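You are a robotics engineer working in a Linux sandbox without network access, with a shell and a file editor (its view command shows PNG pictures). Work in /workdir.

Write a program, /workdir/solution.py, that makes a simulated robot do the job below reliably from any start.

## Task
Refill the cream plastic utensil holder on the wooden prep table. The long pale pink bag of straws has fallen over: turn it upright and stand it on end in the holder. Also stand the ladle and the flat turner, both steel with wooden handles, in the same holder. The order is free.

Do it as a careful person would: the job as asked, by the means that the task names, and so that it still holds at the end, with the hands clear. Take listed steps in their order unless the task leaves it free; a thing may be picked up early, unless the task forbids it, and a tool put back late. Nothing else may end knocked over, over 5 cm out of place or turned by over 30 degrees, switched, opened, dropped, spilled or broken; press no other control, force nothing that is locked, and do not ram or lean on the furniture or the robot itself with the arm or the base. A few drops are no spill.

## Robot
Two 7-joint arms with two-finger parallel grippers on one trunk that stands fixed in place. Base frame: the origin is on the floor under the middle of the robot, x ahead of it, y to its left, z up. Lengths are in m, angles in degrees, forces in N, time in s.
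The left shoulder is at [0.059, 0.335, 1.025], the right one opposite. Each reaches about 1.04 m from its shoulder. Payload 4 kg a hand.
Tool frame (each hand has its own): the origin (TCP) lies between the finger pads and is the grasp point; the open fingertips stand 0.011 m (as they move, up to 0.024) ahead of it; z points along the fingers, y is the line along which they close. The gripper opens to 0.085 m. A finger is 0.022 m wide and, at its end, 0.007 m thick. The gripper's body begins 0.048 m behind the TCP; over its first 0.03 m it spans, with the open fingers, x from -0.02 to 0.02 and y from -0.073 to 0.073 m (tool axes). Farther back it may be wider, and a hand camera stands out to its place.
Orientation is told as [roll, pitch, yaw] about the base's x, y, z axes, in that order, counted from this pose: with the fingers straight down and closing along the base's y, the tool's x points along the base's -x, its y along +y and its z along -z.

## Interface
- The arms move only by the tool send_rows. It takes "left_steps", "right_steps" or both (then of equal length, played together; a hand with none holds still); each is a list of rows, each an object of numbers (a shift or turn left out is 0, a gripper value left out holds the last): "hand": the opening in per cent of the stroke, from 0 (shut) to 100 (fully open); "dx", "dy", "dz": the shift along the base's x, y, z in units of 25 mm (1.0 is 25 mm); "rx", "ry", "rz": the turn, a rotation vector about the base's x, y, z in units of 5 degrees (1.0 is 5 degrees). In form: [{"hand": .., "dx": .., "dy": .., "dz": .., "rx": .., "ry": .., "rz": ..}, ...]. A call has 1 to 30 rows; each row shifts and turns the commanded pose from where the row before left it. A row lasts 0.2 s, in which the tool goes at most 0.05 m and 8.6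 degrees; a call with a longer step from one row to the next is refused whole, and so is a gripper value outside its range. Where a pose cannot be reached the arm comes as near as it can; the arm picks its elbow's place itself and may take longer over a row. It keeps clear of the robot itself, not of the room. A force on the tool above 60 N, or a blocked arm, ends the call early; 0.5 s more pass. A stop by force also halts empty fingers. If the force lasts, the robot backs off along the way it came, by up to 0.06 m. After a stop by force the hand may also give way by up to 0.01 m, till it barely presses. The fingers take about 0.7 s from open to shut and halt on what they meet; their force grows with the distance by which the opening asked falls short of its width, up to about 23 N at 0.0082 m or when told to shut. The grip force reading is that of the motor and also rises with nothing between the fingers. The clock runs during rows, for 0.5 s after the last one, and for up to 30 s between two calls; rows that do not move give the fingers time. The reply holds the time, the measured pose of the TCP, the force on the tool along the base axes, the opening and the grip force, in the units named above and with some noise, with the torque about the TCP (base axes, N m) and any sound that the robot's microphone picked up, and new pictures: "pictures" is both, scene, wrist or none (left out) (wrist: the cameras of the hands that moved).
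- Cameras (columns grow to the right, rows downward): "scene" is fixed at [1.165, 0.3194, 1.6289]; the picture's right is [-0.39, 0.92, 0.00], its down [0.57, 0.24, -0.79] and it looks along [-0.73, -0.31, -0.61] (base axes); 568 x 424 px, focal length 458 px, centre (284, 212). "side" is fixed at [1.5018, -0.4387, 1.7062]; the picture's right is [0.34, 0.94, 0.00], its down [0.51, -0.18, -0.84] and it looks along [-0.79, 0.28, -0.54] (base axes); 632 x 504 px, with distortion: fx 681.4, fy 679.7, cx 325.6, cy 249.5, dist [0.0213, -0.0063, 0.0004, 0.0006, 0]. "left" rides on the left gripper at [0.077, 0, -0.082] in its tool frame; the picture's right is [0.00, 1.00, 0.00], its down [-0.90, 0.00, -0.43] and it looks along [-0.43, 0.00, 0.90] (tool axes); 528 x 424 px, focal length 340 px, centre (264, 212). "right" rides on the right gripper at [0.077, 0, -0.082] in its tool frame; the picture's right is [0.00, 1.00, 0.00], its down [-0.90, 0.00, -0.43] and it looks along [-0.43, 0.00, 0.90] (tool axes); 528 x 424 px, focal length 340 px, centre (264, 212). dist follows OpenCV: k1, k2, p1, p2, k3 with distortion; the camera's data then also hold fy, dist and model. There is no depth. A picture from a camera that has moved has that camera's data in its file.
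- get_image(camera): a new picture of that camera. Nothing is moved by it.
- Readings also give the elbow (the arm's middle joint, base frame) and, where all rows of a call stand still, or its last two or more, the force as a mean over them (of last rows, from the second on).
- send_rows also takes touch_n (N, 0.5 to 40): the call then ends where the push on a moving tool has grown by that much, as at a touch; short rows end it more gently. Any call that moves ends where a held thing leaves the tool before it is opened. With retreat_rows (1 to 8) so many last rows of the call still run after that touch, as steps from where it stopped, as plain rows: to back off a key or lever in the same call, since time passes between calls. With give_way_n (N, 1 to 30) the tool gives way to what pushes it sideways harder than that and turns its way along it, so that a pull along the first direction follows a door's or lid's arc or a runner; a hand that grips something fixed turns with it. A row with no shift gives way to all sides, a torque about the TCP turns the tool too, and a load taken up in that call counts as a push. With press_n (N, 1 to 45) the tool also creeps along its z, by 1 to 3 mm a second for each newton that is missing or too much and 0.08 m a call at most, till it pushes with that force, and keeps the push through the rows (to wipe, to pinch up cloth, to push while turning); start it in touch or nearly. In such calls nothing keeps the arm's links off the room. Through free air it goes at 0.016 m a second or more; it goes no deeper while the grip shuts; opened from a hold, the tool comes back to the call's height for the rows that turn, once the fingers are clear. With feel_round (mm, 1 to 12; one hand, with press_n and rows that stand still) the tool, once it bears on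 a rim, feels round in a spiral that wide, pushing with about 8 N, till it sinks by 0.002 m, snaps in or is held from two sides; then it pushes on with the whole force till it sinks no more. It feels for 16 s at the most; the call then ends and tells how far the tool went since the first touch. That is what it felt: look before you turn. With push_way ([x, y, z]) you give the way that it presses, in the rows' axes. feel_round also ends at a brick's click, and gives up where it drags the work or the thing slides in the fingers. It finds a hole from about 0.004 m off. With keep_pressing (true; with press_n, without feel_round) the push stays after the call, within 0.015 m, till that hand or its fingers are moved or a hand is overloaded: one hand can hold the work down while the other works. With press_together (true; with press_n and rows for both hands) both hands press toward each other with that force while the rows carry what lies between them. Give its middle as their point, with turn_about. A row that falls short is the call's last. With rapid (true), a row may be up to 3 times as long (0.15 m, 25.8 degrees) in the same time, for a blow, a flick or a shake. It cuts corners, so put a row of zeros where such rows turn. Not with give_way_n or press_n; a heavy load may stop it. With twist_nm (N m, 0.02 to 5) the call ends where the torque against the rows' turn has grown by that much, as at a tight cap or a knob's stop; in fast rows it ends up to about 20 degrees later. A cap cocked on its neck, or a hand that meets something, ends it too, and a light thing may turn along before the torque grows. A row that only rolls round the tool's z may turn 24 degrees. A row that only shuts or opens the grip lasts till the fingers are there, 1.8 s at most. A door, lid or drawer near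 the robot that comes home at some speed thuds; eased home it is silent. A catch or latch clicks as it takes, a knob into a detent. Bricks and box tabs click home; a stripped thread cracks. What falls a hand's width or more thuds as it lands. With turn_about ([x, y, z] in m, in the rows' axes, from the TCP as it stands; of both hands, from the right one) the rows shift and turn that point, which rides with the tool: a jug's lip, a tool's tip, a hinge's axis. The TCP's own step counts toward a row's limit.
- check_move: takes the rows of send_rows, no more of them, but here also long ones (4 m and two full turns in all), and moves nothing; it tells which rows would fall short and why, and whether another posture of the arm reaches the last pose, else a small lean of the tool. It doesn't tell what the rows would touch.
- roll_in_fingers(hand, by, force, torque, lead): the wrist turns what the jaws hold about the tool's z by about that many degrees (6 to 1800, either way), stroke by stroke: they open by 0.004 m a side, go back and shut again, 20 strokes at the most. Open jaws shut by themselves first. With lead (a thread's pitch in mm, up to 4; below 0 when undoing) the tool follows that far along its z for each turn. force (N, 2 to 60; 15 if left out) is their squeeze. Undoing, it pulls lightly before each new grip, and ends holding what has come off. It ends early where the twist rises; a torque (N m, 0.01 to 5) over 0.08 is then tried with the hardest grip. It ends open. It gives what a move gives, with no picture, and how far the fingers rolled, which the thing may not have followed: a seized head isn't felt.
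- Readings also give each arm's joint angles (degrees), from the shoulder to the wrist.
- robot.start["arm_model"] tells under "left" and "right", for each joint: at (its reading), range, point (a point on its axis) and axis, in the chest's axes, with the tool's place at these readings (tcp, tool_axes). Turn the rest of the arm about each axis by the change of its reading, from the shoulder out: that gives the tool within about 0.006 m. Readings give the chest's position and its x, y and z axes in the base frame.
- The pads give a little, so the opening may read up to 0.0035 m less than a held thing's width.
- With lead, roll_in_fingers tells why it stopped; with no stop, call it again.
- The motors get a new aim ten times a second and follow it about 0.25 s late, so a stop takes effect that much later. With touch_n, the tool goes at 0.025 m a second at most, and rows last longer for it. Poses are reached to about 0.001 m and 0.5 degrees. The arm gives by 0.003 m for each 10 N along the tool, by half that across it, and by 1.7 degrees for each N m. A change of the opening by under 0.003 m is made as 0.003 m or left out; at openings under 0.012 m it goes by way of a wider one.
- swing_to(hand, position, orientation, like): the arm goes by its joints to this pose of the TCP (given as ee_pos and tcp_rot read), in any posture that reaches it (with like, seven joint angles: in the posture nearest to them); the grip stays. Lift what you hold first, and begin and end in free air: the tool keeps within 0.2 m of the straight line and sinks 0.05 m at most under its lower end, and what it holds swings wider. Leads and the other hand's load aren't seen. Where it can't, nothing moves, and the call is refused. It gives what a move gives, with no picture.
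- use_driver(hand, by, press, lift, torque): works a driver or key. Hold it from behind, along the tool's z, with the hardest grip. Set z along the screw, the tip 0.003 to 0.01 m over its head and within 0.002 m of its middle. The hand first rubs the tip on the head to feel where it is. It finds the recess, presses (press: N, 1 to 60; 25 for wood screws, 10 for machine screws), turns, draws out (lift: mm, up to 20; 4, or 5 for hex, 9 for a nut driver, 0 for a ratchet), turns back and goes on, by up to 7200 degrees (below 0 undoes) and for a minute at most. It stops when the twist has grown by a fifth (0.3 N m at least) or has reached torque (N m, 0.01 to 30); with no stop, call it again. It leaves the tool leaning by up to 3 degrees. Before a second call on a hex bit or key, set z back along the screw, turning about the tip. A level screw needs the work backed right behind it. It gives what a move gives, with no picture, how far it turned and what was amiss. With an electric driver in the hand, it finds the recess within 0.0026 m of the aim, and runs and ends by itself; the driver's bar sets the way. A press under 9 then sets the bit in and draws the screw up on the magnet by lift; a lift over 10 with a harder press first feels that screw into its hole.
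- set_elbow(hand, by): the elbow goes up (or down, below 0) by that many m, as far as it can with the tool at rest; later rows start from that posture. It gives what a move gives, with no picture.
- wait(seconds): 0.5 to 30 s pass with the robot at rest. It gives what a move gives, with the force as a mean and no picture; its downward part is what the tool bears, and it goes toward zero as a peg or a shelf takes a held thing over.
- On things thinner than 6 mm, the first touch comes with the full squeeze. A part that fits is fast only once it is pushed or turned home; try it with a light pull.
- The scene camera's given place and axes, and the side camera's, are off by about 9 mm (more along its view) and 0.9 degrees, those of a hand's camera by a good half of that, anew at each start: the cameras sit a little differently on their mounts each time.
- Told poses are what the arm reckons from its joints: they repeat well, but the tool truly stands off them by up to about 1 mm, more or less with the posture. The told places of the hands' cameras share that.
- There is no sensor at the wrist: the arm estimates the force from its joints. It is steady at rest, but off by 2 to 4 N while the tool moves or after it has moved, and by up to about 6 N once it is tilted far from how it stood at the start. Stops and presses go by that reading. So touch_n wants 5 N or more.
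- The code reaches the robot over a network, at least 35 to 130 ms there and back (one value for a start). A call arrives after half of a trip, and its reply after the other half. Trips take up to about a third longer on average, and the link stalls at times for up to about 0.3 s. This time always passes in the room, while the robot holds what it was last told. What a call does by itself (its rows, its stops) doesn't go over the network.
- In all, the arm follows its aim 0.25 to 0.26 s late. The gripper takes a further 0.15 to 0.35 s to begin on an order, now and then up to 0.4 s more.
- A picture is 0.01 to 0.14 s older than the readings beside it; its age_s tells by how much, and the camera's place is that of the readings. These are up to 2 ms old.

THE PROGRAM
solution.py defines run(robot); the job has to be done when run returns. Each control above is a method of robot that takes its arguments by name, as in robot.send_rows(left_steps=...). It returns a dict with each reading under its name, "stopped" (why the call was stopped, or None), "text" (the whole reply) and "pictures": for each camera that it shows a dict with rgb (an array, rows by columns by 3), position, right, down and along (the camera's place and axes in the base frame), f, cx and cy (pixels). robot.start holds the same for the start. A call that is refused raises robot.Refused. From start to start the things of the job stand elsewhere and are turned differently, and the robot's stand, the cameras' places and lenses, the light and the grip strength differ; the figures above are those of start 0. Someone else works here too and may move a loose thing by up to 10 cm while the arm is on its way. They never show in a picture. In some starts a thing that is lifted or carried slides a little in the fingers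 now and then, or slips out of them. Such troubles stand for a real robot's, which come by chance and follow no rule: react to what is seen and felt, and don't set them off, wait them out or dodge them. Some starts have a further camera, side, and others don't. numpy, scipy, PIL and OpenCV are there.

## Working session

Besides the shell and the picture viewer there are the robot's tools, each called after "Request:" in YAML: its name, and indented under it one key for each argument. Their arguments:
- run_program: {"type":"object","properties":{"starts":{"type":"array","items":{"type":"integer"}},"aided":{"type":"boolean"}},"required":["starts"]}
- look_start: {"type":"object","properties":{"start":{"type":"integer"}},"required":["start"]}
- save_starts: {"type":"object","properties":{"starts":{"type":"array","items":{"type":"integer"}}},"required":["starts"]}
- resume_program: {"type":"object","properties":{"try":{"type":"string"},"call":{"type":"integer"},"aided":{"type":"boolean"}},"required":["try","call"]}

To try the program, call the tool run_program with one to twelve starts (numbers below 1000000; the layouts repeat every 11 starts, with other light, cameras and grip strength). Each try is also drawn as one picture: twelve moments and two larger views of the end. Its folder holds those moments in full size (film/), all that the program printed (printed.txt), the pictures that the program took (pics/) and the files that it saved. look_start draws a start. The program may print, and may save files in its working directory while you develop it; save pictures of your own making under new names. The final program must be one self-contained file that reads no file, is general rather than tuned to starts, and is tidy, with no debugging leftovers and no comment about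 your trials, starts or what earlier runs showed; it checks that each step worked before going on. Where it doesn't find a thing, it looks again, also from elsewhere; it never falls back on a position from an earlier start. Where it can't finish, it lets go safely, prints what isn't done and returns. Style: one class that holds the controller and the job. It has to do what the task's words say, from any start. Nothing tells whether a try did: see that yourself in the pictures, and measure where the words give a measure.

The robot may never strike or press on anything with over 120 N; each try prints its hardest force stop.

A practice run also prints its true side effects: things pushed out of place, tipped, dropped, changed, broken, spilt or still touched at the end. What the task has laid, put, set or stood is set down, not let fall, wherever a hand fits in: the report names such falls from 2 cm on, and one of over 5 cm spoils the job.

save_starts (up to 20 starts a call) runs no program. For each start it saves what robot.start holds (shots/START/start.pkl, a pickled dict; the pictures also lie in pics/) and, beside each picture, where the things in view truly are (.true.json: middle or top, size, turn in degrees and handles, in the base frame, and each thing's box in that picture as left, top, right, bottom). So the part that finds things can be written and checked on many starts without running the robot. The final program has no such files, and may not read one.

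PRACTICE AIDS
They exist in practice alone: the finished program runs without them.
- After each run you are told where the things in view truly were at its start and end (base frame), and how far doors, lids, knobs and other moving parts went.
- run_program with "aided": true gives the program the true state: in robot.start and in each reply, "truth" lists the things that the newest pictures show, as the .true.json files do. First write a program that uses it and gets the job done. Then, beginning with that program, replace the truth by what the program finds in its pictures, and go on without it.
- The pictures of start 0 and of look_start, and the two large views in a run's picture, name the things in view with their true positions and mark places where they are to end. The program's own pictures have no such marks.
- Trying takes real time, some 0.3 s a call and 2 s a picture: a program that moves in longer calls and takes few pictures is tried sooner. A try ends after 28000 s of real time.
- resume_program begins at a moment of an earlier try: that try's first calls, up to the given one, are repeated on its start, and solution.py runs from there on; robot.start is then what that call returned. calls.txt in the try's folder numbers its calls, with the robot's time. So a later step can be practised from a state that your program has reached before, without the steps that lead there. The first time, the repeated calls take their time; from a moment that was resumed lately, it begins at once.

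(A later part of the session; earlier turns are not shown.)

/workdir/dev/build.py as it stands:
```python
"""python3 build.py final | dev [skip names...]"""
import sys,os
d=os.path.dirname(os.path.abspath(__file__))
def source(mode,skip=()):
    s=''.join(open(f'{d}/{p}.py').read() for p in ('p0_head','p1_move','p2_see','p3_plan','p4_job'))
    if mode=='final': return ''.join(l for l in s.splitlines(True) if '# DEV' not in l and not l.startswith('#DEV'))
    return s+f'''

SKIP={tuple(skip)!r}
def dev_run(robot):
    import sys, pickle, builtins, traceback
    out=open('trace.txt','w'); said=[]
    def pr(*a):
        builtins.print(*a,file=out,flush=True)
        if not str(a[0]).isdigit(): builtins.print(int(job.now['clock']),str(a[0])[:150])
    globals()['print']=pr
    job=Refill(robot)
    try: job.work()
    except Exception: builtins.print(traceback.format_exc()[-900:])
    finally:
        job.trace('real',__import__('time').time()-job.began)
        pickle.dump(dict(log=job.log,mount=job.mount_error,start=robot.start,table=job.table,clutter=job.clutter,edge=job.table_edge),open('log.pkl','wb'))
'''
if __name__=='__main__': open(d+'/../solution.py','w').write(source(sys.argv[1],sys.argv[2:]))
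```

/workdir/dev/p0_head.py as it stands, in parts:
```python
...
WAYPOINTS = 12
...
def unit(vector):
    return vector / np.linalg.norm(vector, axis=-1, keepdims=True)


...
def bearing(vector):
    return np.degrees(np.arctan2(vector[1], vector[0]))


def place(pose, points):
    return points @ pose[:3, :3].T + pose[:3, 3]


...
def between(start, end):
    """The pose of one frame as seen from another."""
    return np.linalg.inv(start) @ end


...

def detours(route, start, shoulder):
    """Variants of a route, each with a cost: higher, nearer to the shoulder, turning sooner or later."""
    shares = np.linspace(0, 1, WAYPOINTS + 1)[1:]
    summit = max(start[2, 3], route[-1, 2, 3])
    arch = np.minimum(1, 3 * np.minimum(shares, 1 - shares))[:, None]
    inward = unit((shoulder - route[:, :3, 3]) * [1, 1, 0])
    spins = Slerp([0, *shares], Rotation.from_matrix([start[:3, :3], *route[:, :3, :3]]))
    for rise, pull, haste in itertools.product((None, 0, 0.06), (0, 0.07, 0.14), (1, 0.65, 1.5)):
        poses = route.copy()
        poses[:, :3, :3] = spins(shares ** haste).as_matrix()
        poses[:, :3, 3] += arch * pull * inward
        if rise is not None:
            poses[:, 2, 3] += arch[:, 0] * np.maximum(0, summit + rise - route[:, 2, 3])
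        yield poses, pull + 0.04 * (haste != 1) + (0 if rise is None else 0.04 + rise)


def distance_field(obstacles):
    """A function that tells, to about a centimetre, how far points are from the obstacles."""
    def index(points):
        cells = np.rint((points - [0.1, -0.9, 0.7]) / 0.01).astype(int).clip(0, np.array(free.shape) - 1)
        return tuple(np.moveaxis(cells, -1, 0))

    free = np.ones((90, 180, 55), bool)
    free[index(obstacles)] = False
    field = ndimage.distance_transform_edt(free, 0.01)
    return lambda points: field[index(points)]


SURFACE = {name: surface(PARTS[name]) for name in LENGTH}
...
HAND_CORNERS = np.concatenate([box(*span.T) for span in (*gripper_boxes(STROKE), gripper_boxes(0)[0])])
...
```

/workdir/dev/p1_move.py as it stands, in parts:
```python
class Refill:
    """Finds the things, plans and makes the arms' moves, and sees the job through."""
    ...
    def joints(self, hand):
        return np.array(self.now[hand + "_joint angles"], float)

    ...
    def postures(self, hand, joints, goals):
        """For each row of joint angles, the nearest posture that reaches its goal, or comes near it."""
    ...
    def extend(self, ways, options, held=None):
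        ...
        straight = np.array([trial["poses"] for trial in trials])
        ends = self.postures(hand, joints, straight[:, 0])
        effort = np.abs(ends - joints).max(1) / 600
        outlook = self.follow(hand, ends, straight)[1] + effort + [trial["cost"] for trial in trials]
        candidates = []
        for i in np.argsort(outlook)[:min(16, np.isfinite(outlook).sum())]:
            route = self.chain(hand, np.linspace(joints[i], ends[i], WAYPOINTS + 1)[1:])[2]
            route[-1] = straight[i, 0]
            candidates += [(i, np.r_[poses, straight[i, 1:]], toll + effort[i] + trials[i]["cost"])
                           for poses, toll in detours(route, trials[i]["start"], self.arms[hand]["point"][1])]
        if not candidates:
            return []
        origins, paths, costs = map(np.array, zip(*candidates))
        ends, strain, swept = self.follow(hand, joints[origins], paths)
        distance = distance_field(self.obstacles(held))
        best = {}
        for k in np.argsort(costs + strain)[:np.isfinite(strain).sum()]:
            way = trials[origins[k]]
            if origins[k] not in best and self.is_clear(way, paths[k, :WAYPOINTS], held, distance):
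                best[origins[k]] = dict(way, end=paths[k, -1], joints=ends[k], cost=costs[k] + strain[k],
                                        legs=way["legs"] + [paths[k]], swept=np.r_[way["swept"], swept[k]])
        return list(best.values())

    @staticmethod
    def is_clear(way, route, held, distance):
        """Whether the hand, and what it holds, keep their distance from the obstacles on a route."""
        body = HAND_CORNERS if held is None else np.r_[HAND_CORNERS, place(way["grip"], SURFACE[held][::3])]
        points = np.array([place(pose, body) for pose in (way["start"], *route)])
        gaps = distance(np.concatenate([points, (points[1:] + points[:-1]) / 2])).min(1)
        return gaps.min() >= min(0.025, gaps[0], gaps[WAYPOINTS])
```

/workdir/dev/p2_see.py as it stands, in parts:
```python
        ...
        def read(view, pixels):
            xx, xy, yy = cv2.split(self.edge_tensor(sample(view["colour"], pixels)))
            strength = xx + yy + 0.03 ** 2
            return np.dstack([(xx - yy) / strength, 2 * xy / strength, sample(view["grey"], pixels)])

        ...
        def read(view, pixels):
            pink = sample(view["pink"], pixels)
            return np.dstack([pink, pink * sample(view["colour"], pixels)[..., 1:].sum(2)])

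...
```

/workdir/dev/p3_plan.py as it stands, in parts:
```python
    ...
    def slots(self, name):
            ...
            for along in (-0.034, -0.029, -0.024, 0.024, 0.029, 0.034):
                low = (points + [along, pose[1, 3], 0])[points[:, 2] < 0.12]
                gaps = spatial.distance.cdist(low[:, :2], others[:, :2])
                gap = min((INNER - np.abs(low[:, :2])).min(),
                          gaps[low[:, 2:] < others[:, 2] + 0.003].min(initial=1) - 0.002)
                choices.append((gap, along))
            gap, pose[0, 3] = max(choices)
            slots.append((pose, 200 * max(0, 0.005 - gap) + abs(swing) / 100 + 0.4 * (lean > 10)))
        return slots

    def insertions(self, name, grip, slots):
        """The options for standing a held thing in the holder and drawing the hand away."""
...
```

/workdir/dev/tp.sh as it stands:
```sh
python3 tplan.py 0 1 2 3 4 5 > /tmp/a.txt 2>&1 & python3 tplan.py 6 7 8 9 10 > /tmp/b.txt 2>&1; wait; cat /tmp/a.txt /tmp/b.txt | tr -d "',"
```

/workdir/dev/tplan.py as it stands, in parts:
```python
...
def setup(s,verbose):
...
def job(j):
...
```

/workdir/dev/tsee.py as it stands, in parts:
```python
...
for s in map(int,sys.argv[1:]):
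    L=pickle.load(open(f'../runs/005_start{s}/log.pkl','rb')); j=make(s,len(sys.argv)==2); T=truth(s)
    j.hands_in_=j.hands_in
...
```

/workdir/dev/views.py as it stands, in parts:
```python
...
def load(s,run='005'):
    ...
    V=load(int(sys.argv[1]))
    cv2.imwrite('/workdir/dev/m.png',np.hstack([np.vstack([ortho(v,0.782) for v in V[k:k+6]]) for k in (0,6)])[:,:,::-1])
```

```bash
cd /workdir/dev && python3 - <<'E'
s=open('p0_head.py').read()
a=s.index("def detours("); b=s.index("def distance_field(")
s=s[:a]+'''def detours(start, route, body, shoulder):
    """Variants of a route, each with a cost.

    They turn sooner or later, bend toward the shoulder, and keep the body's lowest point up.
    """
    shares = np.linspace(0, 1, WAYPOINTS + 1)[1:]
    arch = np.minimum(1, 4 * np.minimum(shares, 1 - shares))
    inward = arch[:, None] * unit((shoulder - route[:, :3, 3]) * [1, 1, 0])
    spins = Slerp([0, *shares], Rotation.from_matrix([start[:3, :3], *route[:, :3, :3]]))
    summit = max(place(pose, body)[:, 2].min() for pose in (start, route[-1]))
    for haste in (1, 0.65, 1.5):
        turned = route.copy()
        turned[:, :3, :3] = spins(shares ** haste).as_matrix()
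        lowest = (turned[:, 2, :3] @ body.T).min(1) + turned[:, 2, 3]
        for (extra, toll), pull in itertools.product(((-1, 0), (0, 0.04), (0.06, 0.1)), (0, 0.07, 0.14)):
            poses = turned.copy()
            poses[:, :3, 3] += pull * inward + np.outer(arch * (summit + extra - lowest).clip(0), Z)
            yield poses, toll + pull + 0.04 * (haste != 1)


'''+s[b:]
open('p0_head.py','w').write(s)
s=open('p1_move.py').read()
s=s.replace('''            candidates += [(i, np.r_[poses, straight[i, 1:]], toll + effort[i] + trials[i]["cost"])
                           for poses, toll in detours(route, trials[i]["start"], self.arms[hand]["point"][1])]
''','''            trial = trials[i]
            trial["body"] = np.r_[HAND_CORNERS, place(trial["grip"], SURFACE[held][::3])] if held else HAND_CORNERS
            for poses, toll in detours(trial["start"], route, trial["body"], self.arms[hand]["point"][1]):
                candidates.append((i, np.r_[poses, straight[i, 1:]], trial["cost"] + effort[i] + toll))
''')
s=s.replace("self.is_clear(way, paths[k, :WAYPOINTS], held, distance)","self.is_clear(way, paths[k, :WAYPOINTS], distance)")
s=s.replace("def is_clear(way, route, held, distance)","def is_clear(way, route, distance)")
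s=s.replace('''        body = HAND_CORNERS if held is None else np.r_[HAND_CORNERS, place(way["grip"], SURFACE[held][::3])]
''','').replace('place(pose, body) for pose in (way','place(pose, way["body"]) for pose in (way')
open('p1_move.py','w').write(s)
E
sh tp.sh | grep -v watch
```

```text
start 0
   bag 1  (right 0.31 (0.023 0 1) head 82 tilt 35 [0.03 0.0 0.018] [0.09 0.0 1.0])
   ladle 17  (left 0.57 (0.035 10 1) head -8 tilt 72 [-0.029 -0.011 0.001] [0.0 -0.14 0.99])
   turner 0  None
   turner 16  (left 0.6 (0.085 0 1) head 0 tilt 0 [0.0 0.09 0.0] 0)
   turner 20  (left 0.72 (0.035 30 1) head -8 tilt 66 [-0.029 0.019 0.004] [0.0 0.1 0.99])
   clock 216 cpu 6.7 checks 52 [bag ladle turner]
start 1
   bag 1  (right 0.85 (0.023 0 1) head 95 tilt 35 [0.03 0.0 0.018] [0.09 0.0 1.0])
   ladle 16  (left 0.81 (0.035 20 1) head 5 tilt 62 [-0.029 -0.011 0.001] [0.0 -0.14 0.99])
   turner 0  None
   turner 16  (left 1.04 (0.085 -15 1) head -90 tilt 15 [0.0 0.15 0.0] 0)
   turner 16  (left 0.71 (0.035 30 1) head 5 tilt 66 [-0.029 0.019 0.004] [0.0 0.1 0.99])
   clock 217 cpu 6.7 checks 53 [bag ladle turner]
start 2
   bag 0  None
   bag 16  (right 1.73 (0.08 0 -1) head 0 tilt 0 [0.0 -0.03 0.0] 60)
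   bag 1  (right 0.38 (0.023 0 1) head 90 tilt 35 [0.03 0.0 0.018] [0.09 0.0 1.0])
   ladle 29  (left 0.59 (0.035 20 1) head -15 tilt 62 [-0.029 -0.01 0.001] [-0.04 -0.13 0.99])
   turner 8  (left 1.56 (0.035 20 -1) head -15 tilt 76 [-0.024 0.018 0.004] [0.03 0.1 0.99])
   clock 211 cpu 8.3 checks 54 [bag ladle turner]
start 3
   bag 1  (right 0.36 (0.023 0 1) head 21 tilt 35 [0.03 0.0 0.018] [0.09 0.0 1.0])
   ladle 0  None
   ladle 16  (left 0.76 (0.085 0 1) head 0 tilt 0 [0.0 0.12 0.0] 0)
   ladle 16  (left 0.43 (0.035 20 1) head -69 tilt 62 [-0.029 -0.011 0.001] [0.0 -0.14 0.99])
   turner 21  (left 1.08 (0.035 10 1) head -69 tilt 86 [-0.029 0.019 0.004] [0.0 0.1 0.99])
   clock 197 cpu 7.4 checks 54 [bag ladle turner]
start 4
   bag 0  None
   bag 16  (right 1.35 (0.1 0 1) head 0 tilt 0 [0.06 -0.03 0.0] -90)
   bag 1  (right 0.53 (0.023 0 1) head -34 tilt 35 [0.03 0.0 0.018] [0.09 0.0 1.0])
   ladle 24  (left 0.76 (0.035 10 1) head -109 tilt 72 [-0.024 -0.01 0.001] [0.04 -0.13 0.99])
   turner 1  (left 2.71 (0.035 0 1) head -109 tilt 84 [0.034 -0.018 0.004] [0.03 -0.1 0.99])
   clock 208 cpu 7.8 checks 54 [bag ladle turner]
start 5
   bag 1  (right 0.31 (0.023 0 1) head 41 tilt 35 [-0.03 0.0 0.018] [-0.09 0.0 1.0])
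   ladle 6  (left 0.82 (0.035 0 1) head -49 tilt 82 [0.029 0.011 0.001] [0.0 0.14 0.99])
   turner 22  (left 0.89 (0.035 30 1) head -49 tilt 66 [0.029 -0.019 0.004] [0.0 -0.1 0.99])
   clock 170 cpu 5.2 checks 42 [bag ladle turner]
start 6
   bag 1  (right 1.56 (0.023 0 1) head 113 tilt 35 [-0.03 0.0 0.018] [-0.09 0.0 1.0])
   ladle 0  None
   ladle 16  (left 1.51 (0.085 0 1) head 0 tilt 0 [-0.06 0.15 0.0] 0)
   ladle 16  (left 0.45 (0.035 20 1) head 23 tilt 62 [0.029 0.011 0.001] [0.0 0.14 0.99])
   turner 2  (left 2.26 (0.035 20 -1) head -7 tilt 64 [-0.024 0.018 0.004] [0.05 0.09 0.99])
   clock 205 cpu 7.1 checks 54 [bag ladle turner]
start 7
   bag 1  (right 0.44 (0.023 0 1) head -7 tilt 35 [0.03 0.0 0.018] [0.09 0.0 1.0])
   ladle 20  (left 0.55 (0.035 0 1) head -97 tilt 82 [-0.029 -0.011 0.001] [0.0 -0.14 0.99])
   turner 20  (right 2.0 (0.035 30 -1) head 83 tilt 54 [-0.029 0.019 0.004] [0.0 0.1 0.99])
   clock 172 cpu 5.5 checks 42 [bag ladle turner]
start 8
   bag 1  (right 0.87 (0.023 0 1) head -43 tilt 35 [0.03 0.0 0.018] [0.09 0.0 1.0])
   ladle 8  (left 0.99 (0.035 10 1) head -103 tilt 72 [-0.024 -0.011 0.001] [0.07 -0.12 0.99])
   turner 20  (right 2.5 (0.035 20 -1) head 77 tilt 64 [-0.029 0.018 0.004] [-0.05 0.09 0.99])
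   clock 190 cpu 5.2 checks 42 [bag ladle turner]
start 9
   bag 1  (right 0.89 (0.023 0 1) head -13 tilt 35 [0.03 0.0 0.018] [0.09 0.0 1.0])
   ladle 0  None
   ladle 16  (left 1.12 (0.085 0 1) head 0 tilt 0 [-0.06 0.06 0.0] 0)
   ladle 16  (left 0.52 (0.035 20 1) head -103 tilt 62 [-0.029 -0.011 0.001] [0.0 -0.14 0.99])
   turner 16  (left 1.09 (0.035 20 1) head -103 tilt 76 [-0.029 0.019 0.004] [0.0 0.1 0.99])
   clock 200 cpu 6.5 checks 53 [bag ladle turner]
start 10
   bag 1  (right 1.39 (0.023 0 1) head 107 tilt 35 [0.03 0.0 0.018] [0.09 0.0 1.0])
   ladle 10  (left 0.95 (0.035 20 -1) head 17 tilt 62 [-0.029 -0.011 0.001] [0.0 -0.14 0.99])
   turner 23  (left 1.97 (0.035 20 1) head 2 tilt 76 [-0.024 0.018 0.004] [0.03 0.1 0.99])
   clock 171 cpu 5.4 checks 43 [bag ladle turner]
```

```bash
cd /workdir/dev && python3 - <<'E'
s=open('p1_move.py').read()
s=s.replace("        return list(best.values())\n","""        if held and getattr(self, "diag", 0): print(*[(hand, trials[i].get("shape"), round(bearing(straight[i, 0, :3, 2])), round(outlook[i], 2), int(np.isfinite(strain[origins == i]).sum()), round(best[i]["cost"], 2) if i in best else None, joints[i].round(), self.postures(hand, joints[i][None], straight[i, :1])[0].round()) for i in dict.fromkeys(origins)], sep="\\n")  # DEV
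        return list(best.values())
""")
open('p1_move.py','w').write(s)
E
cat > t1.py <<'E'
from tplan import *
s=int(sys.argv[1]); j=setup(s,False)
p=j.put_in
def put(n): j.diag=n==sys.argv[2]; p(n)
j.put_in=put; job(j)
E
for s in 7 4 6; do python3 t1.py $s turner | sed 's/np.float64//g; s/array//g' | tr -d "'," | grep -v "^(right" | head -24; done
```

```text
   bag 1  (right 0.44 (0.023 0 1) head -7 tilt 35 [0.03 0.0 0.018] [0.09 0.0 1.0])
        watch [0.36 0.25 1.26] [ 0.5 -0.8 -0.3] 0.8
   ladle 20  (left 0.55 (0.035 0 1) head -97 tilt 82 [-0.029 -0.011 0.001] [0.0 -0.14 0.99])
        watch [ 0.23 -0.07  1.26] [ 0.5  0.1 -0.8] 0.93
(left (0.035 20 1) -97 (0.45) 9 None ([30. 20.  8. 82. 16. 85. 66.]) ([ -6.  20.   1.  78. -74. 101. 102.]))
(left (0.035 10 1) -97 (0.53) 13 None ([23. 17.  8. 84.  7. 81. 74.]) ([ -9.  23.  -2.  86. -81. 101. 109.]))
(left (0.035 30 1) -97 (0.84) 9 None ([37. 24.  9. 81. 23. 89. 60.]) ([ -2.  19.   3.  70. -67. 102.  94.]))
(left (0.035 20 -1) -97 (1.31) 6 None ([  51.   23.   40.   83.    5.   83. -103.]) ([ 13.  21.  29.  79. -82. 110. -76.]))
(left (0.035 30 -1) -97 (1.43) 6 None ([  58.   28.   44.   82.   10.   86. -107.]) ([ 17.  21.  33.  70. -76. 110. -83.]))
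(left (0.035 20 1) -82 (1.47) 17 None ([30. 20.  8. 82. 16. 85. 66.]) ([  8.   7.  18.  96. -78.  89. 103.]))
(left (0.035 10 1) -82 (1.6) 17 (2.3) ([23. 17.  8. 84.  7. 81. 74.]) ([  2.  10.  13. 104. -87.  92. 113.]))
(left (0.035 20 1) -82 (1.75) 24 (2.45) ([30. 20.  8. 82. 16. 85. 66.]) ([  8.  17.  -2.  70. -62.  75.  80.]))
(left (0.035 10 1) -82 (1.84) 27 (2.19) ([23. 17.  8. 84.  7. 81. 74.]) ([  6.  17.  -1.  81. -75.  73.  93.]))
(left (0.035 30 1) -82 (1.85) 11 None ([37. 24.  9. 81. 23. 89. 60.]) ([ 13.   6.  21.  87. -68.  89.  92.]))
(left (0.035 20 1) -112 (1.88) 6 None ([30. 20.  8. 82. 16. 85. 66.]) ([-13.  36. -22.  55. -63. 107.  94.]))
(left (0.035 10 1) -112 (1.92) 7 None ([23. 17.  8. 84.  7. 81. 74.]) ([-14.  37. -22.  64. -70. 106. 100.]))
(left (0.035 0 1) -82 (1.92) 27 (2.09) ([17. 16.  9. 86. -2. 78. 83.]) ([  5.  18.  -2.  90. -88.  74. 107.]))
(left (0.035 20 -1) -82 (1.97) 17 None ([  51.   23.   40.   83.    5.   83. -103.]) ([ 31.   8.  45.  96. -81.  94. -76.]))
(left (0.035 30 -1) -82 (2.06) 14 None ([  58.   28.   44.   82.   10.   86. -107.]) ([ 37.   7.  49.  87. -71.  93. -86.]))
(left (0.035 30 1) -82 (2.12) 17 None ([37. 24.  9. 81. 23. 89. 60.]) ([ 10.  20.  -4.  58. -48.  80.  67.]))
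   turner 20  (right 2.0 (0.035 30 -1) head 83 tilt 54 [-0.029 0.019 0.004] [0.0 0.1 0.99])
        watch [0.23 0.08 1.26] [ 0.5 -0.1 -0.8] 0.99
   bag 0  None
   bag 16  (right 1.35 (0.1 0 1) head 0 tilt 0 [0.06 -0.03 0.0] -90)
   bag 1  (right 0.53 (0.023 0 1) head -34 tilt 35 [0.03 0.0 0.018] [0.09 0.0 1.0])
        watch [0.52 0.1  1.26] [-0.  -0.9 -0.3] 0.83
   ladle 24  (left 0.76 (0.035 10 1) head -109 tilt 72 [-0.024 -0.01 0.001] [0.04 -0.13 0.99])
        watch [ 0.23 -0.18  1.26] [ 0.5  0.  -0.8] 0.95
(left (0.035 0 1) -109 (2.65) 23 (2.71) ([37. 26. -9. 71.  4. 83. 43.]) ([ 13.  53. -43.  37. -48.  73.  80.]))
   turner 1  (left 2.71 (0.035 0 1) head -109 tilt 84 [0.034 -0.018 0.004] [0.03 -0.1 0.99])
        watch [ 0.2  -0.18  1.19] [ 0.7  0.  -0.7] 0.95
   bag 1  (right 1.56 (0.023 0 1) head 113 tilt 35 [-0.03 0.0 0.018] [-0.09 0.0 1.0])
        watch [0.31 0.11 1.31] [ 0.3 -0.1 -0.9] 0.79
   ladle 0  None
   ladle 16  (left 1.51 (0.085 0 1) head 0 tilt 0 [-0.06 0.15 0.0] 0)
   ladle 16  (left 0.45 (0.035 20 1) head 23 tilt 62 [0.029 0.011 0.001] [0.0 0.14 0.99])
        watch [ 0.46 -0.22  1.26] [ 0.2  0.9 -0.3] 0.79
(left (0.035 20 -1) 23 (0.53) 11 None ([-30.  31.   5.  66. -18.  95. 127.]) ([ 62.  23. -16.  74.  81.  99.  80.]))
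(left (0.035 20 1) 23 (0.64) 4 None ([-13.  33.  36.  67. -32. 101. -42.]) ([ 79.  22.   9.  75.  72.  91. -98.]))
(left (0.035 30 -1) 23 (0.68) 9 None ([-35.  36.   4.  61. -25. 103. 130.]) ([ 61.  23. -16.  65.  72.  99.  89.]))
(left (0.035 10 1) 23 (0.73) 6 None ([ -6.  28.  36.  72. -23.  91. -47.]) ([  81.   24.   11.   83.   81.   91. -107.]))
(left (0.035 30 1) 23 (1.05) 9 None ([-26.  36.  22.  62. -33. 106. -44.]) ([ 70.  22.  -2.  66.  67.  95. -89.]))
(left (0.035 20 -1) 38 (1.71) 7 None ([-30.  31.   5.  66. -18.  95. 127.]) ([ 76.  37.  13.  51.  68. 104.  89.]))
(left (0.035 20 -1) 8 (1.79) 15 None ([-30.  31.   5.  66. -18.  95. 127.]) ([ 43.  12. -35.  92.  84.  85.  79.]))
(left (0.035 20 -1) 38 (1.86) 14 None ([-30.  31.   5.  66. -18.  95. 127.]) ([55. 24. -5. 60. 67. 99. 92.]))
(left (0.035 20 1) 8 (1.93) 13 None ([-13.  33.  36.  67. -32. 101. -42.]) ([  61.   10.  -14.   93.   80.   80. -100.]))
(left (0.035 30 -1) 38 (1.93) 6 None ([-35.  36.   4.  61. -25. 103. 130.]) ([ 75.  37.  18.  41.  57. 105.  98.]))
(left (0.035 30 -1) 8 (1.94) 11 None ([-35.  36.   4.  61. -25. 103. 130.]) ([ 41.  12. -36.  83.  73.  84.  90.]))
(left (0.035 20 1) 38 (1.97) 14 None ([-13.  33.  36.  67. -32. 101. -42.]) ([ 72.  25.  26.  61.  53.  90. -83.]))
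(left (0.035 10 1) 8 (2.02) 13 None ([ -6.  28.  36.  72. -23.  91. -47.]) ([  65.   12.  -10.  101.   91.   83. -112.]))
(left (0.035 20 -1) -7 (2.04) 27 (2.26) ([-30.  31.   5.  66. -18.  95. 127.]) ([  8.  -1. -37.  92.  51.  44. 119.]))
(left (0.035 10 1) 38 (2.06) 17 (2.87) ([ -6.  28.  36.  72. -23.  91. -47.]) ([ 74.  25.  23.  71.  64.  89. -93.]))
(left (0.035 30 -1) 38 (2.06) 10 None ([-35.  36.   4.  61. -25. 103. 130.]) ([ 54.  25.  -1.  49.  56. 101. 101.]))
   turner 2  (left 2.26 (0.035 20 -1) head -7 tilt 64 [-0.024 0.018 0.004] [0.05 0.09 0.99])
        watch [ 0.39 -0.19  1.26] [ 0.5  0.8 -0.3] 0.92
```

```bash
cd /workdir/dev && cat > t1.py <<'E'
from tplan import *
s=int(sys.argv[1]); j=setup(s,False)
p=j.put_in; n=[0]
def put(name): j.diag2=name==sys.argv[2]; p(name)
j.put_in=put; j.diag2=False
def clear(way,route,distance):
    ok=Refill.is_clear(way,route,distance)
    if j.diag2 and 'slot' in way and way['hand']=='left' and n[0]<10:
        n[0]+=1
        pts=np.array([place(pose,way['body']) for pose in (way['start'],*route)]); d=distance(pts); k,i=np.unravel_index(d.argmin(),d.shape)
        print(ok,(d.min(1)*1000).round().astype(int),'pt',i>=len(HAND_CORNERS),place(np.linalg.inv(j.holder),pts[k,i]).round(3))
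        if n[0]==1: print(np.array([between(j.holder,r@way['grip'])[:3,3] for r in route]).round(3).T)
    return ok
j.is_clear=clear
job(j)
E
for s in 7 6; do python3 t1.py $s turner | grep -v "^   "; done
```

```text
False [130 121 124 103  86  86  85  79  79  59  30   0  41] pt True [-0.033  0.045  0.207]
[[-0.107 -0.127 -0.143 -0.154 -0.159 -0.157 -0.149 -0.136 -0.116 -0.091
  -0.061 -0.029]
 [ 0.48   0.449  0.411  0.368  0.322  0.273  0.223  0.174  0.127  0.085
 [ 0.215  0.18   0.152  0.13   0.115  0.108  0.11   0.12   0.139  0.167
False [130 136 121 108  92  85  79  70  55  32  10  10  41] pt True [-0.04   0.053  0.22 ]
False [130 112 114 108  87  86  94  93  99  90  51  10  41] pt True [-0.042  0.062  0.207]
False [153 136 117  94  85  85  85  79  75  50  22   0  41] pt True [-0.064  0.044  0.207]
False [153 136 112  94  92  79  70  66  49  20   0  10  41] pt True [-0.05   0.05   0.173]
False [130 125 134 139 127 118 114 126 128 112  52  10  41] pt True [-0.054  0.055  0.207]
False [153 134 114  90  85  81  90  95  99  81  50  10  41] pt True [-0.04   0.059  0.21 ]
False [130 146 139 143 131 124 121 117 114  81  32   0  41] pt True [-0.052  0.043  0.215]
False [130 117 121 130 131 118 114 131 135 139  83  30  41] pt True [-0.063  0.072  0.207]
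False [153 146 132 132 122 116 115 122 124 103  52   0  41] pt True [-0.053  0.052  0.211]
False [100  81  73  86  99 113 117 103  81  45  10  10  42] pt True [-0.076  0.004  0.163]
[[-0.171 -0.172 -0.18  -0.193 -0.205 -0.211 -0.207 -0.189 -0.156 -0.107
  -0.044  0.029]
 [-0.015 -0.053 -0.08  -0.095 -0.097 -0.088 -0.069 -0.045 -0.022 -0.006
  -0.003 -0.019]
 [ 0.22   0.189  0.163  0.141  0.126  0.118  0.117  0.125  0.142  0.169
False [100 112 130 158 166 153 131 120  90  41  10   0  42] pt True [-0.063  0.011  0.212]
False [100  77  93 125 148 161 161 149 122  90  28   0  42] pt True [-0.059 -0.014  0.204]
False [100 117 156 198 182 169 157 151 134  85  20   0  42] pt True [-0.073 -0.002  0.206]
False [100  71  64  78  92 103  99  89  63  28  10   0  42] pt True [-0.061 -0.006  0.215]
False [100  76  85 125 143 149 154 135 114  81  17   0  42] pt True [-0.055 -0.018  0.201]
False [100  77 117 184 203 198 181 173 175 149  62   0  42] pt True [-0.056 -0.025  0.202]
False [100 120 180 218 204 192 181 170 172 136  54   0  42] pt True [-0.04  -0.012  0.203]
False [100  77 112 181 210 208 191 184 177 163  75   0  42] pt True [-0.055 -0.025  0.201]
False [100 117 131 150 158 157 135 117  81  32   0   0  42] pt True [-0.074  0.029  0.21 ]
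```

```bash
cd /workdir/dev && python3 - <<'E'
s=open('p0_head.py').read()
a=s.index("def detours("); b=s.index("def distance_field(")
s=s[:a]+'''def detours(start, route, body, shoulder):
    """Variants of a route, each with a cost.

    They turn sooner or later, bend toward the shoulder, and keep the body's lowest point up.
    """
    shares = np.linspace(0, 1, WAYPOINTS + 1)[1:]
    inward = np.sin(np.pi * shares)[:, None] * unit((shoulder - route[:, :3, 3]) * [1, 1, 0])
    spins = Slerp([0, *shares], Rotation.from_matrix([start[:3, :3], *route[:, :3, :3]]))
    first, last = (place(pose, body)[:, 2].min() for pose in (start, route[-1]))
    ramps = np.minimum(first + 0.4 * shares, last + 0.4 * (1 - shares))
    summits = ((min(first, last) - 0.1, 0.04), (max(first, last), 0), (max(first, last) + 0.06, 0.06))
    for haste in (1, 0.65, 1.5):
        turned = route.copy()
        turned[:, :3, :3] = spins(shares ** haste).as_matrix()
        lowest = (turned[:, 2, :3] @ body.T).min(1) + turned[:, 2, 3]
        for (summit, toll), pull in itertools.product(summits, (0, 0.07, 0.14)):
            poses = turned.copy()
            poses[:, :3, 3] += pull * inward + np.outer((ramps.clip(None, summit) - lowest).clip(0), Z)
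            yield poses, toll + pull + 0.04 * (haste != 1)


'''+s[b:]
open('p0_head.py','w').write(s)
s=open('p3_plan.py').read()
s=s.replace("""        return slots

""","""        least = min(cost for _, cost in slots)
        return [(pose, cost) for pose, cost in slots if cost < least + 1.2]

""")
open('p3_plan.py','w').write(s)
E
sh tp.sh | grep -v watch
```

```text
start 0
   bag 1  (right 0.27 (0.023 0 1) head 82 tilt 35 [0.03 0.0 0.018] [0.09 0.0 1.0])
   ladle 18  (left 0.57 (0.035 10 1) head -8 tilt 72 [-0.029 -0.011 0.001] [0.0 -0.14 0.99])
   turner 0  None
   turner 16  (left 0.63 (0.085 0 1) head 0 tilt 0 [0.0 0.09 0.0] 0)
   turner 7  (left 0.66 (0.035 30 1) head -8 tilt 66 [-0.029 0.019 0.004] [0.0 0.1 0.99])
   clock 214 cpu 6.5 checks 52 [bag ladle turner]
start 1
   bag 1  (right 0.85 (0.023 0 1) head 95 tilt 35 [0.03 0.0 0.018] [0.09 0.0 1.0])
   ladle 16  (left 0.81 (0.035 20 1) head 5 tilt 62 [-0.029 -0.011 0.001] [0.0 -0.14 0.99])
   turner 0  None
   turner 16  (left 1.08 (0.085 -15 1) head -90 tilt 15 [0.0 0.15 0.0] 0)
   turner 7  (left 0.65 (0.035 30 1) head 5 tilt 66 [-0.029 0.019 0.004] [0.0 0.1 0.99])
   clock 217 cpu 6.5 checks 53 [bag ladle turner]
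start 2
   bag 0  None
   bag 16  (right 1.77 (0.08 0 -1) head 0 tilt 0 [0.0 -0.03 0.0] 60)
   bag 1  (right 0.69 (0.023 0 1) head 90 tilt 35 [0.03 0.0 0.018] [0.09 0.0 1.0])
   ladle 14  (left 0.67 (0.035 20 1) head -30 tilt 62 [-0.034 -0.011 0.001] [-0.07 -0.12 0.99])
   turner 2  (left 0.96 (0.035 20 -1) head -30 tilt 76 [-0.024 0.018 0.004] [0.05 0.09 0.99])
   clock 208 cpu 8.4 checks 54 [bag ladle turner]
start 3
   bag 1  (right 0.36 (0.023 0 1) head 21 tilt 35 [0.03 0.0 0.018] [0.09 0.0 1.0])
   ladle 0  None
   ladle 16  (left 0.8 (0.085 0 1) head 0 tilt 0 [0.0 0.12 0.0] 0)
   ladle 16  (left 0.32 (0.035 20 1) head -69 tilt 62 [-0.029 -0.011 0.001] [0.0 -0.14 0.99])
   turner 10  (left 0.81 (0.035 20 1) head -69 tilt 76 [-0.029 0.019 0.004] [0.0 0.1 0.99])
   clock 198 cpu 6.9 checks 54 [bag ladle turner]
start 4
   bag 0  None
   bag 16  (right 1.39 (0.1 0 1) head 0 tilt 0 [0.06 -0.03 0.0] -90)
   bag 1  (right 0.51 (0.023 0 1) head -34 tilt 35 [0.03 0.0 0.018] [0.09 0.0 1.0])
   ladle 28  (left 0.66 (0.035 0 1) head -124 tilt 82 [-0.029 -0.011 0.001] [0.0 -0.14 0.99])
   turner 0  None
   turner 29  (left 1.23 (0.085 0 1) head 0 tilt 0 [0.06 0.12 0.0] 0)
   turner 13 {t: 1} (left 1.35 (0.035 10 1) head -124 tilt 86 [-0.029 0.019 0.004] [0.0 0.1 0.99])
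   clock 238 cpu 11.0 checks 65 [bag ladle turner]
start 5
   bag 1  (right 0.3 (0.023 0 1) head 41 tilt 35 [-0.03 0.0 0.018] [-0.09 0.0 1.0])
   ladle 6  (left 0.85 (0.035 0 1) head -49 tilt 82 [0.029 0.011 0.001] [0.0 0.14 0.99])
   turner 3  (left 0.79 (0.035 30 1) head -49 tilt 66 [0.029 -0.019 0.004] [0.0 -0.1 0.99])
   clock 174 cpu 4.6 checks 42 [bag ladle turner]
start 6
   bag 1  (right 1.49 (0.023 0 1) head 113 tilt 35 [-0.03 0.0 0.018] [-0.09 0.0 1.0])
   ladle 0  None
   ladle 16  (left 1.55 (0.085 0 1) head 0 tilt 0 [-0.06 0.15 0.0] 0)
   ladle 16  (left 0.45 (0.035 20 1) head 23 tilt 62 [0.029 0.011 0.001] [0.0 0.14 0.99])
   turner 3  (left 1.08 (0.035 10 1) head 23 tilt 86 [0.029 -0.019 0.004] [0.0 -0.1 0.99])
   clock 223 cpu 7.0 checks 53 [bag ladle turner]
start 7
   bag 1  (right 0.41 (0.023 0 1) head -7 tilt 35 [0.03 0.0 0.018] [0.09 0.0 1.0])
   ladle 23  (left 0.53 (0.035 0 1) head -97 tilt 82 [-0.029 -0.011 0.001] [0.0 -0.14 0.99])
   turner 18  (left 0.88 (0.035 10 1) head -97 tilt 86 [-0.029 0.019 0.004] [0.0 0.1 0.99])
   clock 163 cpu 5.4 checks 42 [bag ladle turner]
start 8
   bag 1  (right 0.92 (0.023 0 1) head -43 tilt 35 [0.03 0.0 0.018] [0.09 0.0 1.0])
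   ladle 7  (left 0.88 (0.035 10 1) head -103 tilt 72 [-0.024 -0.011 0.001] [0.07 -0.12 0.99])
   turner 20  (left 1.41 (0.035 10 1) head -103 tilt 86 [-0.034 0.018 0.004] [-0.05 0.09 0.99])
   clock 161 cpu 5.6 checks 43 [bag ladle turner]
start 9
   bag 1  (right 0.9 (0.023 0 1) head -13 tilt 35 [0.03 0.0 0.018] [0.09 0.0 1.0])
   ladle 0  None
   ladle 16  (left 1.16 (0.085 0 1) head 0 tilt 0 [-0.06 0.06 0.0] 0)
   ladle 16  (left 0.47 (0.035 10 1) head -103 tilt 72 [-0.029 -0.011 0.001] [0.0 -0.14 0.99])
   turner 10  (left 0.8 (0.035 20 1) head -103 tilt 76 [-0.029 0.019 0.004] [0.0 0.1 0.99])
   clock 199 cpu 6.5 checks 53 [bag ladle turner]
start 10
   bag 1  (right 1.27 (0.023 0 1) head 107 tilt 35 [0.03 0.0 0.018] [0.09 0.0 1.0])
   ladle 16  (left 0.71 (0.035 20 -1) head 17 tilt 62 [-0.029 -0.011 0.001] [0.0 -0.14 0.99])
   turner 2  (left 0.92 (0.035 10 1) head 17 tilt 86 [-0.029 0.019 0.004] [0.0 0.1 0.99])
   clock 188 cpu 4.8 checks 43 [bag ladle turner]
```

```bash
cd /workdir && python3 dev/build.py dev && python3 -c "import solution"
```

```text
(no output)
```

Request:
run_program:
  starts: [7,5]
  aided: true

```text
start 7: the program ran to its end; ended at 194 s after 140 calls; force stops 0; side effects: none; picture: runs/010_start7/film.png
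truly, at the start (base frame, m): ladle middle [0.58, 0.292, 0.793], turned 90.0 degrees; turner middle [0.476, 0.368, 0.784], turned 89.0 degrees; straw bag middle [0.526, -0.36, 0.795], turned 169.0 degrees; utensil holder middle [0.499, 0.007, 0.885], turned -7.0 degrees
truly, at the end (base frame, m): ladle middle [0.468, -0.013, 0.922], turned 77.0 degrees; turner middle [0.475, 0.045, 0.937], turned -69.0 degrees; straw bag middle [0.541, 0.013, 0.856]; sour plum jar middle [0.48, -0.53, 0.88], turned 90.0 degrees; morning pill box wednesday lid middle [0.691, 0.38, 0.804], turned to -0.0 degrees (shut 0.0, open 110.0); morning pill box tuesday lid middle [0.691, 0.41, 0.804], turned to -0.0 degrees (shut 0.0, open 110.0); morning pill box thursday lid middle [0.691, 0.35, 0.804], turned to -0.0 degrees (shut 0.0, open 110.0)
truly, parts that move: morning pill box wednesday lid turns from 0 (shut) to 110 (open) degrees: -0 at the start, -0 to -0 on the way, -0 at the end; morning pill box tuesday lid turns from 0 (shut) to 110 (open) degrees: -0 at the start, -0 to -0 on the way, -0 at the end; morning pill box thursday lid turns from 0 (shut) to 110 (open) degrees: -0 at the start, -0 to -0 on the way, -0 at the end; morning pill box sunday lid turns from 0 (shut) to 110 (open) degrees: -0 at the start, -0 to -0 on the way, -0 at the end; morning pill box saturday lid turns from 0 (shut) to 110 (open) degrees: -0 at the start, -0 to -0 on the way, -0 at the end; morning pill box friday lid turns from 0 (shut) to 110 (open) degrees: -0 at the start, -0 to -0 on the way, -0 at the end; morning pill box monday lid turns from 0 (shut) to 110 (open) degrees: -0 at the start, -0 to -0 on the way, -0 at the end
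193 All three stand in the holder.

start 5: the program ran to its end; ended at 195 s after 148 calls; force stops 0; side effects: none; picture: runs/010_start5/film.png
truly, at the start (base frame, m): ladle middle [0.588, 0.501, 0.793], turned -91.0 degrees; turner middle [0.47, 0.34, 0.784], turned 90.0 degrees; straw bag middle [0.527, -0.31, 0.795], turned 169.0 degrees; utensil holder middle [0.545, -0.025, 0.885], turned -139.0 degrees
truly, at the end (base frame, m): ladle middle [0.543, -0.064, 0.924], turned 130.0 degrees; turner middle [0.498, -0.025, 0.935], turned -30.0 degrees; straw bag middle [0.57, 0.011, 0.861]; sour plum jar middle [0.48, -0.48, 0.88], turned 90.0 degrees; morning pill box friday lid middle [0.691, 0.37, 0.804], turned to -0.0 degrees (shut 0.0, open 110.0); morning pill box thursday lid middle [0.691, 0.4, 0.804], turned to -0.0 degrees (shut 0.0, open 110.0); morning pill box saturday lid middle [0.691, 0.34, 0.804], turned to -0.0 degrees (shut 0.0, open 110.0)
truly, parts that move: morning pill box friday lid turns from 0 (shut) to 110 (open) degrees: -0 at the start, -0 to -0 on the way, -0 at the end; morning pill box thursday lid turns from 0 (shut) to 110 (open) degrees: -0 at the start, -0 to -0 on the way, -0 at the end; morning pill box saturday lid turns from 0 (shut) to 110 (open) degrees: -0 at the start, -0 to -0 on the way, -0 at the end; morning pill box wednesday lid turns from 0 (shut) to 110 (open) degrees: -0 at the start, -0 to -0 on the way, -0 at the end; morning pill box sunday lid turns from 0 (shut) to 110 (open) degrees: -0 at the start, -0 to -0 on the way, -0 at the end; morning pill box tuesday lid turns from 0 (shut) to 110 (open) degrees: -0 at the start, -0 to -0 on the way, -0 at the end;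 morning pill box monday lid turns from 0 (shut) to 110 (open) degrees: -0 at the start, -0 to -0 on the way, -0 at the end; meat mincer crank turns from 0 (shut) to 360 (open) degrees: 0 at the start, 0 to 0 on the way, 0 at the end
194 All three stand in the holder.
```

```bash
cd /workdir && cut -c1-170 runs/010_start7/trace.txt
```

```text
17 holder 0.729 [0.499 0.007 0.78 ] 173.037
17 table 0.779
17 scene 0.74 [-0.001 -0.008  0.   ]
17 ladle 0.922 1.0 [0.578 0.29  0.783] 89.81
17 turner 0.91 1.0 [0.475 0.366 0.783] 89.133
17 bag 0.187 0.008 [ 0.525 -0.363  0.794] 79.512
17 == bag real 85.326
39 watch [0.36  0.248 1.26 ] [ 0.476 -0.822 -0.312] 0.799
39 way right 0.412 (0.023, 0, 1) heading -6.963 [-0.03   0.     0.018]
43   moved right [ 0.538 -0.292  1.057] [ 25.  25.  33.  75. -13.  84.  86.] 0.085
43 holder 0.831 [0.498 0.002 0.779] 172.39
43 bag 0.194 0.008 [ 0.525 -0.361  0.794] 79.245
45   moved right [ 0.538 -0.291  0.926] [ 24.  31.  31.  91. -17.  63.  90.] 0.085
45 holder 0.841 [0.498 0.002 0.779] 172.349
45 bag 0.202 0.007 [ 0.524 -0.361  0.794] 79.229
47   moved right [ 0.538 -0.289  0.837] [ 23.  38.  28.  97. -22.  50.  94.] 0.085
49   felt right [ 0.538 -0.291  0.808] [-0.     0.001 -0.   ] [-0.2, 0.2, 2.7]
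55   grip right 0 0.002 10.9
57   moved right [ 0.537 -0.29   1.058] [ 25.  25.  32.  76. -13.  83.  86.] 0.002
62   moved right [5.430e-01 1.000e-03 1.212e+00] [ 80.  28.  59.  61.  -4.  75. -37.] 0.002
62 holder 0.855 [0.498 0.002 0.779] 172.342
62 hang 2351 858 [-0.036  0.    -0.151] -0.18
66   moved right [ 0.543 -0.004  1.012] [ 84.  34.  57.  92.  -5.  42. -43.] 0.002
66 outside 0 0
69   felt right [ 0.543 -0.003  0.967] [ 0.    -0.001 -0.   ] [-0.3, 0.6, 4.8]
70   grip right 0.012 0.013 0.1
72   moved right [ 0.543 -0.004  0.985] [ 83.  36.  56.  94.  -6.  38. -43.] 0.013
73   grip right 0.03 0.03 0.1
75   moved right [ 0.543 -0.003  1.017] [ 84.  33.  57.  91.  -5.  43. -43.] 0.03
77   moved right [ 0.543 -0.004  1.097] [ 84.  30.  60.  81.  -3.  56. -41.] 0.085
81 bag in holder 2591 [-0.038 -0.001  0.153]
81 == ladle real 451.976
100 watch [ 0.189 -0.08   1.192] [ 0.674  0.184 -0.716] 0.921
100 way left 0.524 (0.035, 0, 1) heading -97.658 [0.029 0.011 0.001]
103   moved left [0.577 0.183 1.055] [15. 32. -2. 61.  1. 87. 74.] 0.085
103 holder 0.733 [0.502 0.005 0.779] 171.746
103 again ladle 0.885 0.001
105   moved left [0.58  0.184 0.924] [15. 37. -0. 77.  0. 66. 74.] 0.045
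105 holder 0.722 [0.502 0.005 0.779] 171.639
105 again ladle 0.879 0.003
107   moved left [0.579 0.181 0.836] [15. 43. -1. 83.  1. 54. 74.] 0.045
109   felt left [0.58  0.18  0.805] [-0.001  0.     0.001] [1.9, 1.7, 2.0]
111   grip left 0 0.018 35.3
114   moved left [0.578 0.181 1.055] [15. 32. -1. 61.  1. 87. 74.] 0.018
118   moved left [ 0.466 -0.017  1.274] [-11.  23. -24.  86. -74.  81. 106.] 0.018
118 holder 0.702 [0.502 0.005 0.779] 171.665
118 in hand ladle 0.72 [ 0.003 -0.    -0.003] -0.573
119   moved left [ 0.469 -0.015  1.277] [-11.  24. -24.  86. -75.  82. 107.] 0.018
131 stopped stopped in row 22 (left hand): the force on the tool changed by as much as was asked; the commanded pose now l
131   felt left [ 0.469 -0.016  1.034] [ 0.     0.    -0.017] [1.1, -0.1, 3.7]
133   grip left 0.045 0.045 0.0
135   moved left [ 0.469 -0.016  1.105] [-10.  37. -23. 101. -76.  75. 134.] 0.045
136   moved left [ 0.47  -0.015  1.162] [-10.  32. -23.  97. -75.  78. 125.] 0.085
136 ladle in holder 0.612 [0.033 0.018 0.001] [-0.002  0.127  0.992]
136 == turner real 705.795
148 watch [ 0.193 -0.078  1.191] [ 0.68   0.184 -0.71 ] 0.918
148 way left 0.772 (0.035, 10, 1) heading -98.335 [ 0.029 -0.019  0.004]
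151   moved left [0.473 0.247 1.057] [13. 18. -7. 84. 12. 82. 69.] 0.085
151 holder 0.749 [0.502 0.005 0.779] 171.712
151 again turner 0.924 0.0
153   moved left [0.474 0.246 0.927] [14. 25. -6. 99. 14. 60. 64.] 0.045
153 holder 0.744 [0.502 0.005 0.779] 171.802
153 again turner 0.927 0.001
155   moved left [0.474 0.246 0.837] [ 15.  33.  -5. 106.  18.  45.  59.] 0.045
157   felt left [0.473 0.246 0.807] [-0. -0.  0.] [-0.1, 0.1, 1.6]
159   grip left 0 0.018 35.9
162   moved left [0.473 0.246 1.057] [12. 18. -9. 84. 12. 82. 68.] 0.018
167   moved left [0.483 0.078 1.293] [-20.  26. -21.  83. -74.  95. 107.] 0.018
167 holder 0.749 [0.502 0.005 0.779] 171.741
167 in hand turner 0.858 [-0.    -0.    -0.001] 0.009
168   moved left [0.483 0.079 1.295] [-21.  26. -21.  83. -75.  95. 107.] 0.018
180 stopped stopped in row 22 (left hand): the force on the tool changed by as much as was asked; the commanded pose now l
181 stopped stopped in row 3 (left hand): the force on the tool changed by as much as was asked; the commanded pose now li
181   felt left [0.483 0.078 1.054] [ 0.001  0.001 -0.021] [0.5, -1.3, 3.6]
182   grip left 0.045 0.045 0.1
184   moved left [0.483 0.078 1.123] [-19.  38. -20.  98. -70.  88. 133.] 0.045
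186   moved left [0.482 0.08  1.179] [-20.  33. -21.  94. -71.  90. 125.] 0.085
186 turner in holder 0.739 [ 0.    -0.023  0.001] [ 0.103 -0.1    0.99 ]
All three stand in the holder.
194 real 990.956
```

View /workdir/runs/010_start7/film.png

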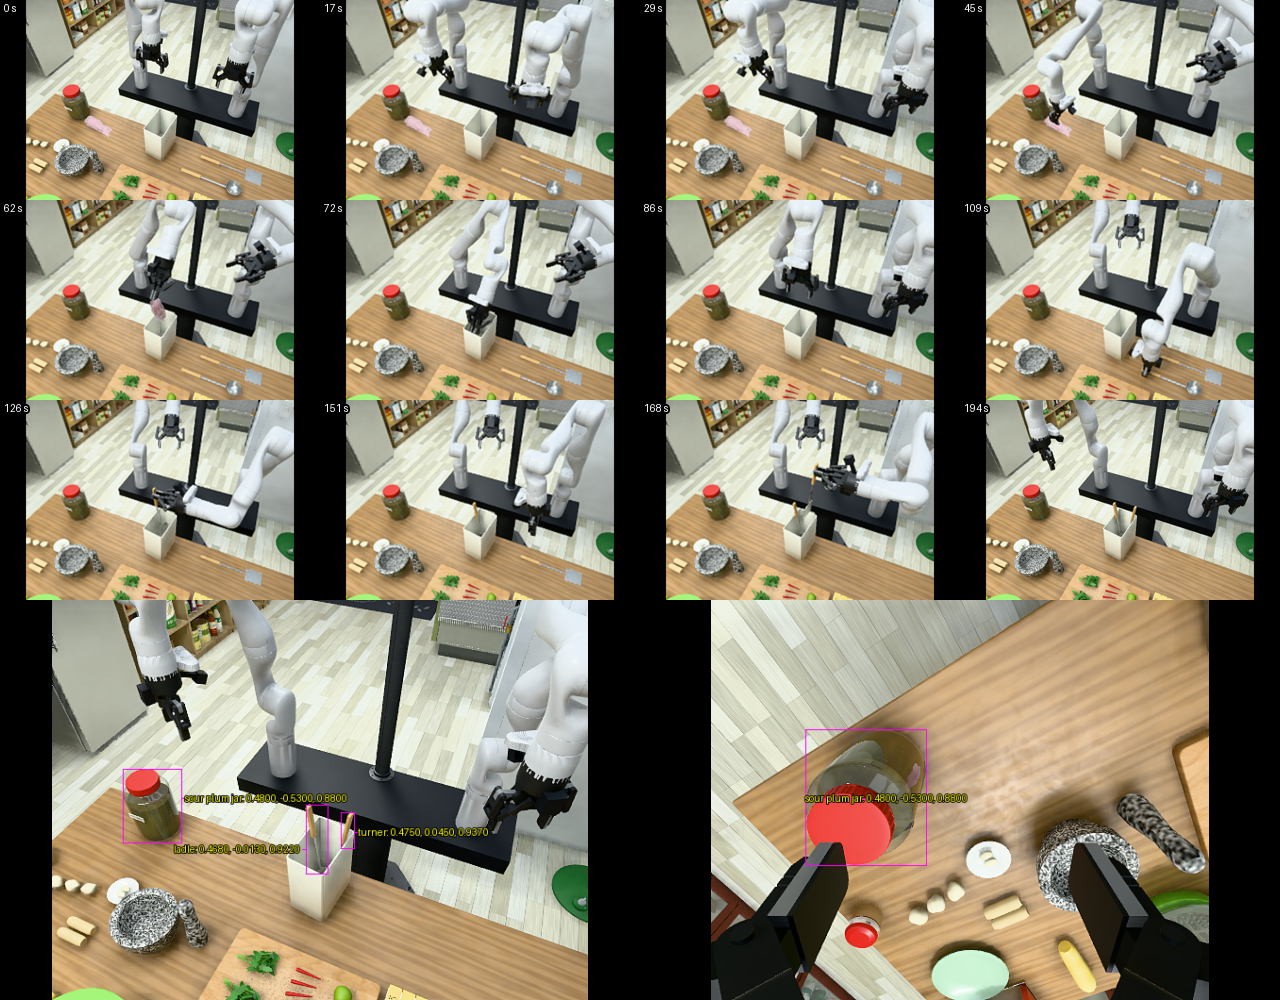

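```bash
cd /workdir/dev && cat > show.py <<'E'
"""show.py run ncols scale idx...   (no idx: list the looks with truth)"""
import pickle,sys,cv2,numpy as np,glob
d=glob.glob(f'/workdir/runs/{sys.argv[1]}')[0]; D=pickle.load(open(d+'/log.pkl','rb')); L=D['log']
if len(sys.argv)==2:
    last={}
    for i,e in enumerate(L):
        out=[]
        for t in e['truth'] or []:
            if t['name'] in('ladle','turner','straw bag','utensil holder'):
                k=(tuple(t['centre']),t.get('yaw'),t.get('tilt'),tuple(t['foot_top_z']))
                if last.get(t['name'])!=k: out.append(f"{t['name'][:6]} {t['centre']} y{t.get('yaw')} t{t.get('tilt')} {t['foot_top_z']}".replace(', ',' '))
                last[t['name']]=k
        if out or e['by']!='tour': print(i,round(e['st']['clock']),e['cam'],e['by'][:9],*out)
else:
    n=int(sys.argv[2]); sc=float(sys.argv[3]); ims=[]
    for i in map(int,sys.argv[4:]):
        im=cv2.resize(L[i]['pic']['rgb'][:,:,::-1],(int(528*sc),int(424*sc)),interpolation=cv2.INTER_AREA if sc<1 else cv2.INTER_CUBIC).copy(); cv2.putText(im,f"{i} {L[i]['cam']}",(4,16),0,0.55,(0,0,255),2); ims.append(im)
    while len(ims)%n: ims.append(0*ims[0])
    cv2.imwrite('/workdir/dev/m.png',np.vstack([np.hstack(ims[k:k+n]) for k in range(0,len(ims),n)]))
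E
python3 show.py 010_start7; python3 show.py 010_start7 4 0.75 11 13 15 16 17 18 20 21 26 28 29 37
```

```text
0 5 left tour ladle [0.58 0.292 0.793] y90.0 t0 [0.78 0.806] turner [0.476 0.368 0.784] y89.0 t1 [0.778 0.79] straw  [0.526 -0.36 0.795] y169.0 t92 [0.773 0.818]
2 8 left tour utensi [0.499 0.007 0.885] y-7.0 t0 [0.78 0.99]
10 17 scene align_sce
11 43 right look_agai
12 43 left look_agai
13 45 right look_agai
14 45 left look_agaiTraceback (most recent call last):
  File "/workdir/dev/show.py", line 10, in <module>
    k=(tuple(t['centre']),t.get('yaw'),t.get('tilt'),tuple(t['foot_top_z']))
                                                           ~^^^^^^^^^^^^^^
KeyError: 'foot_top_z'
```

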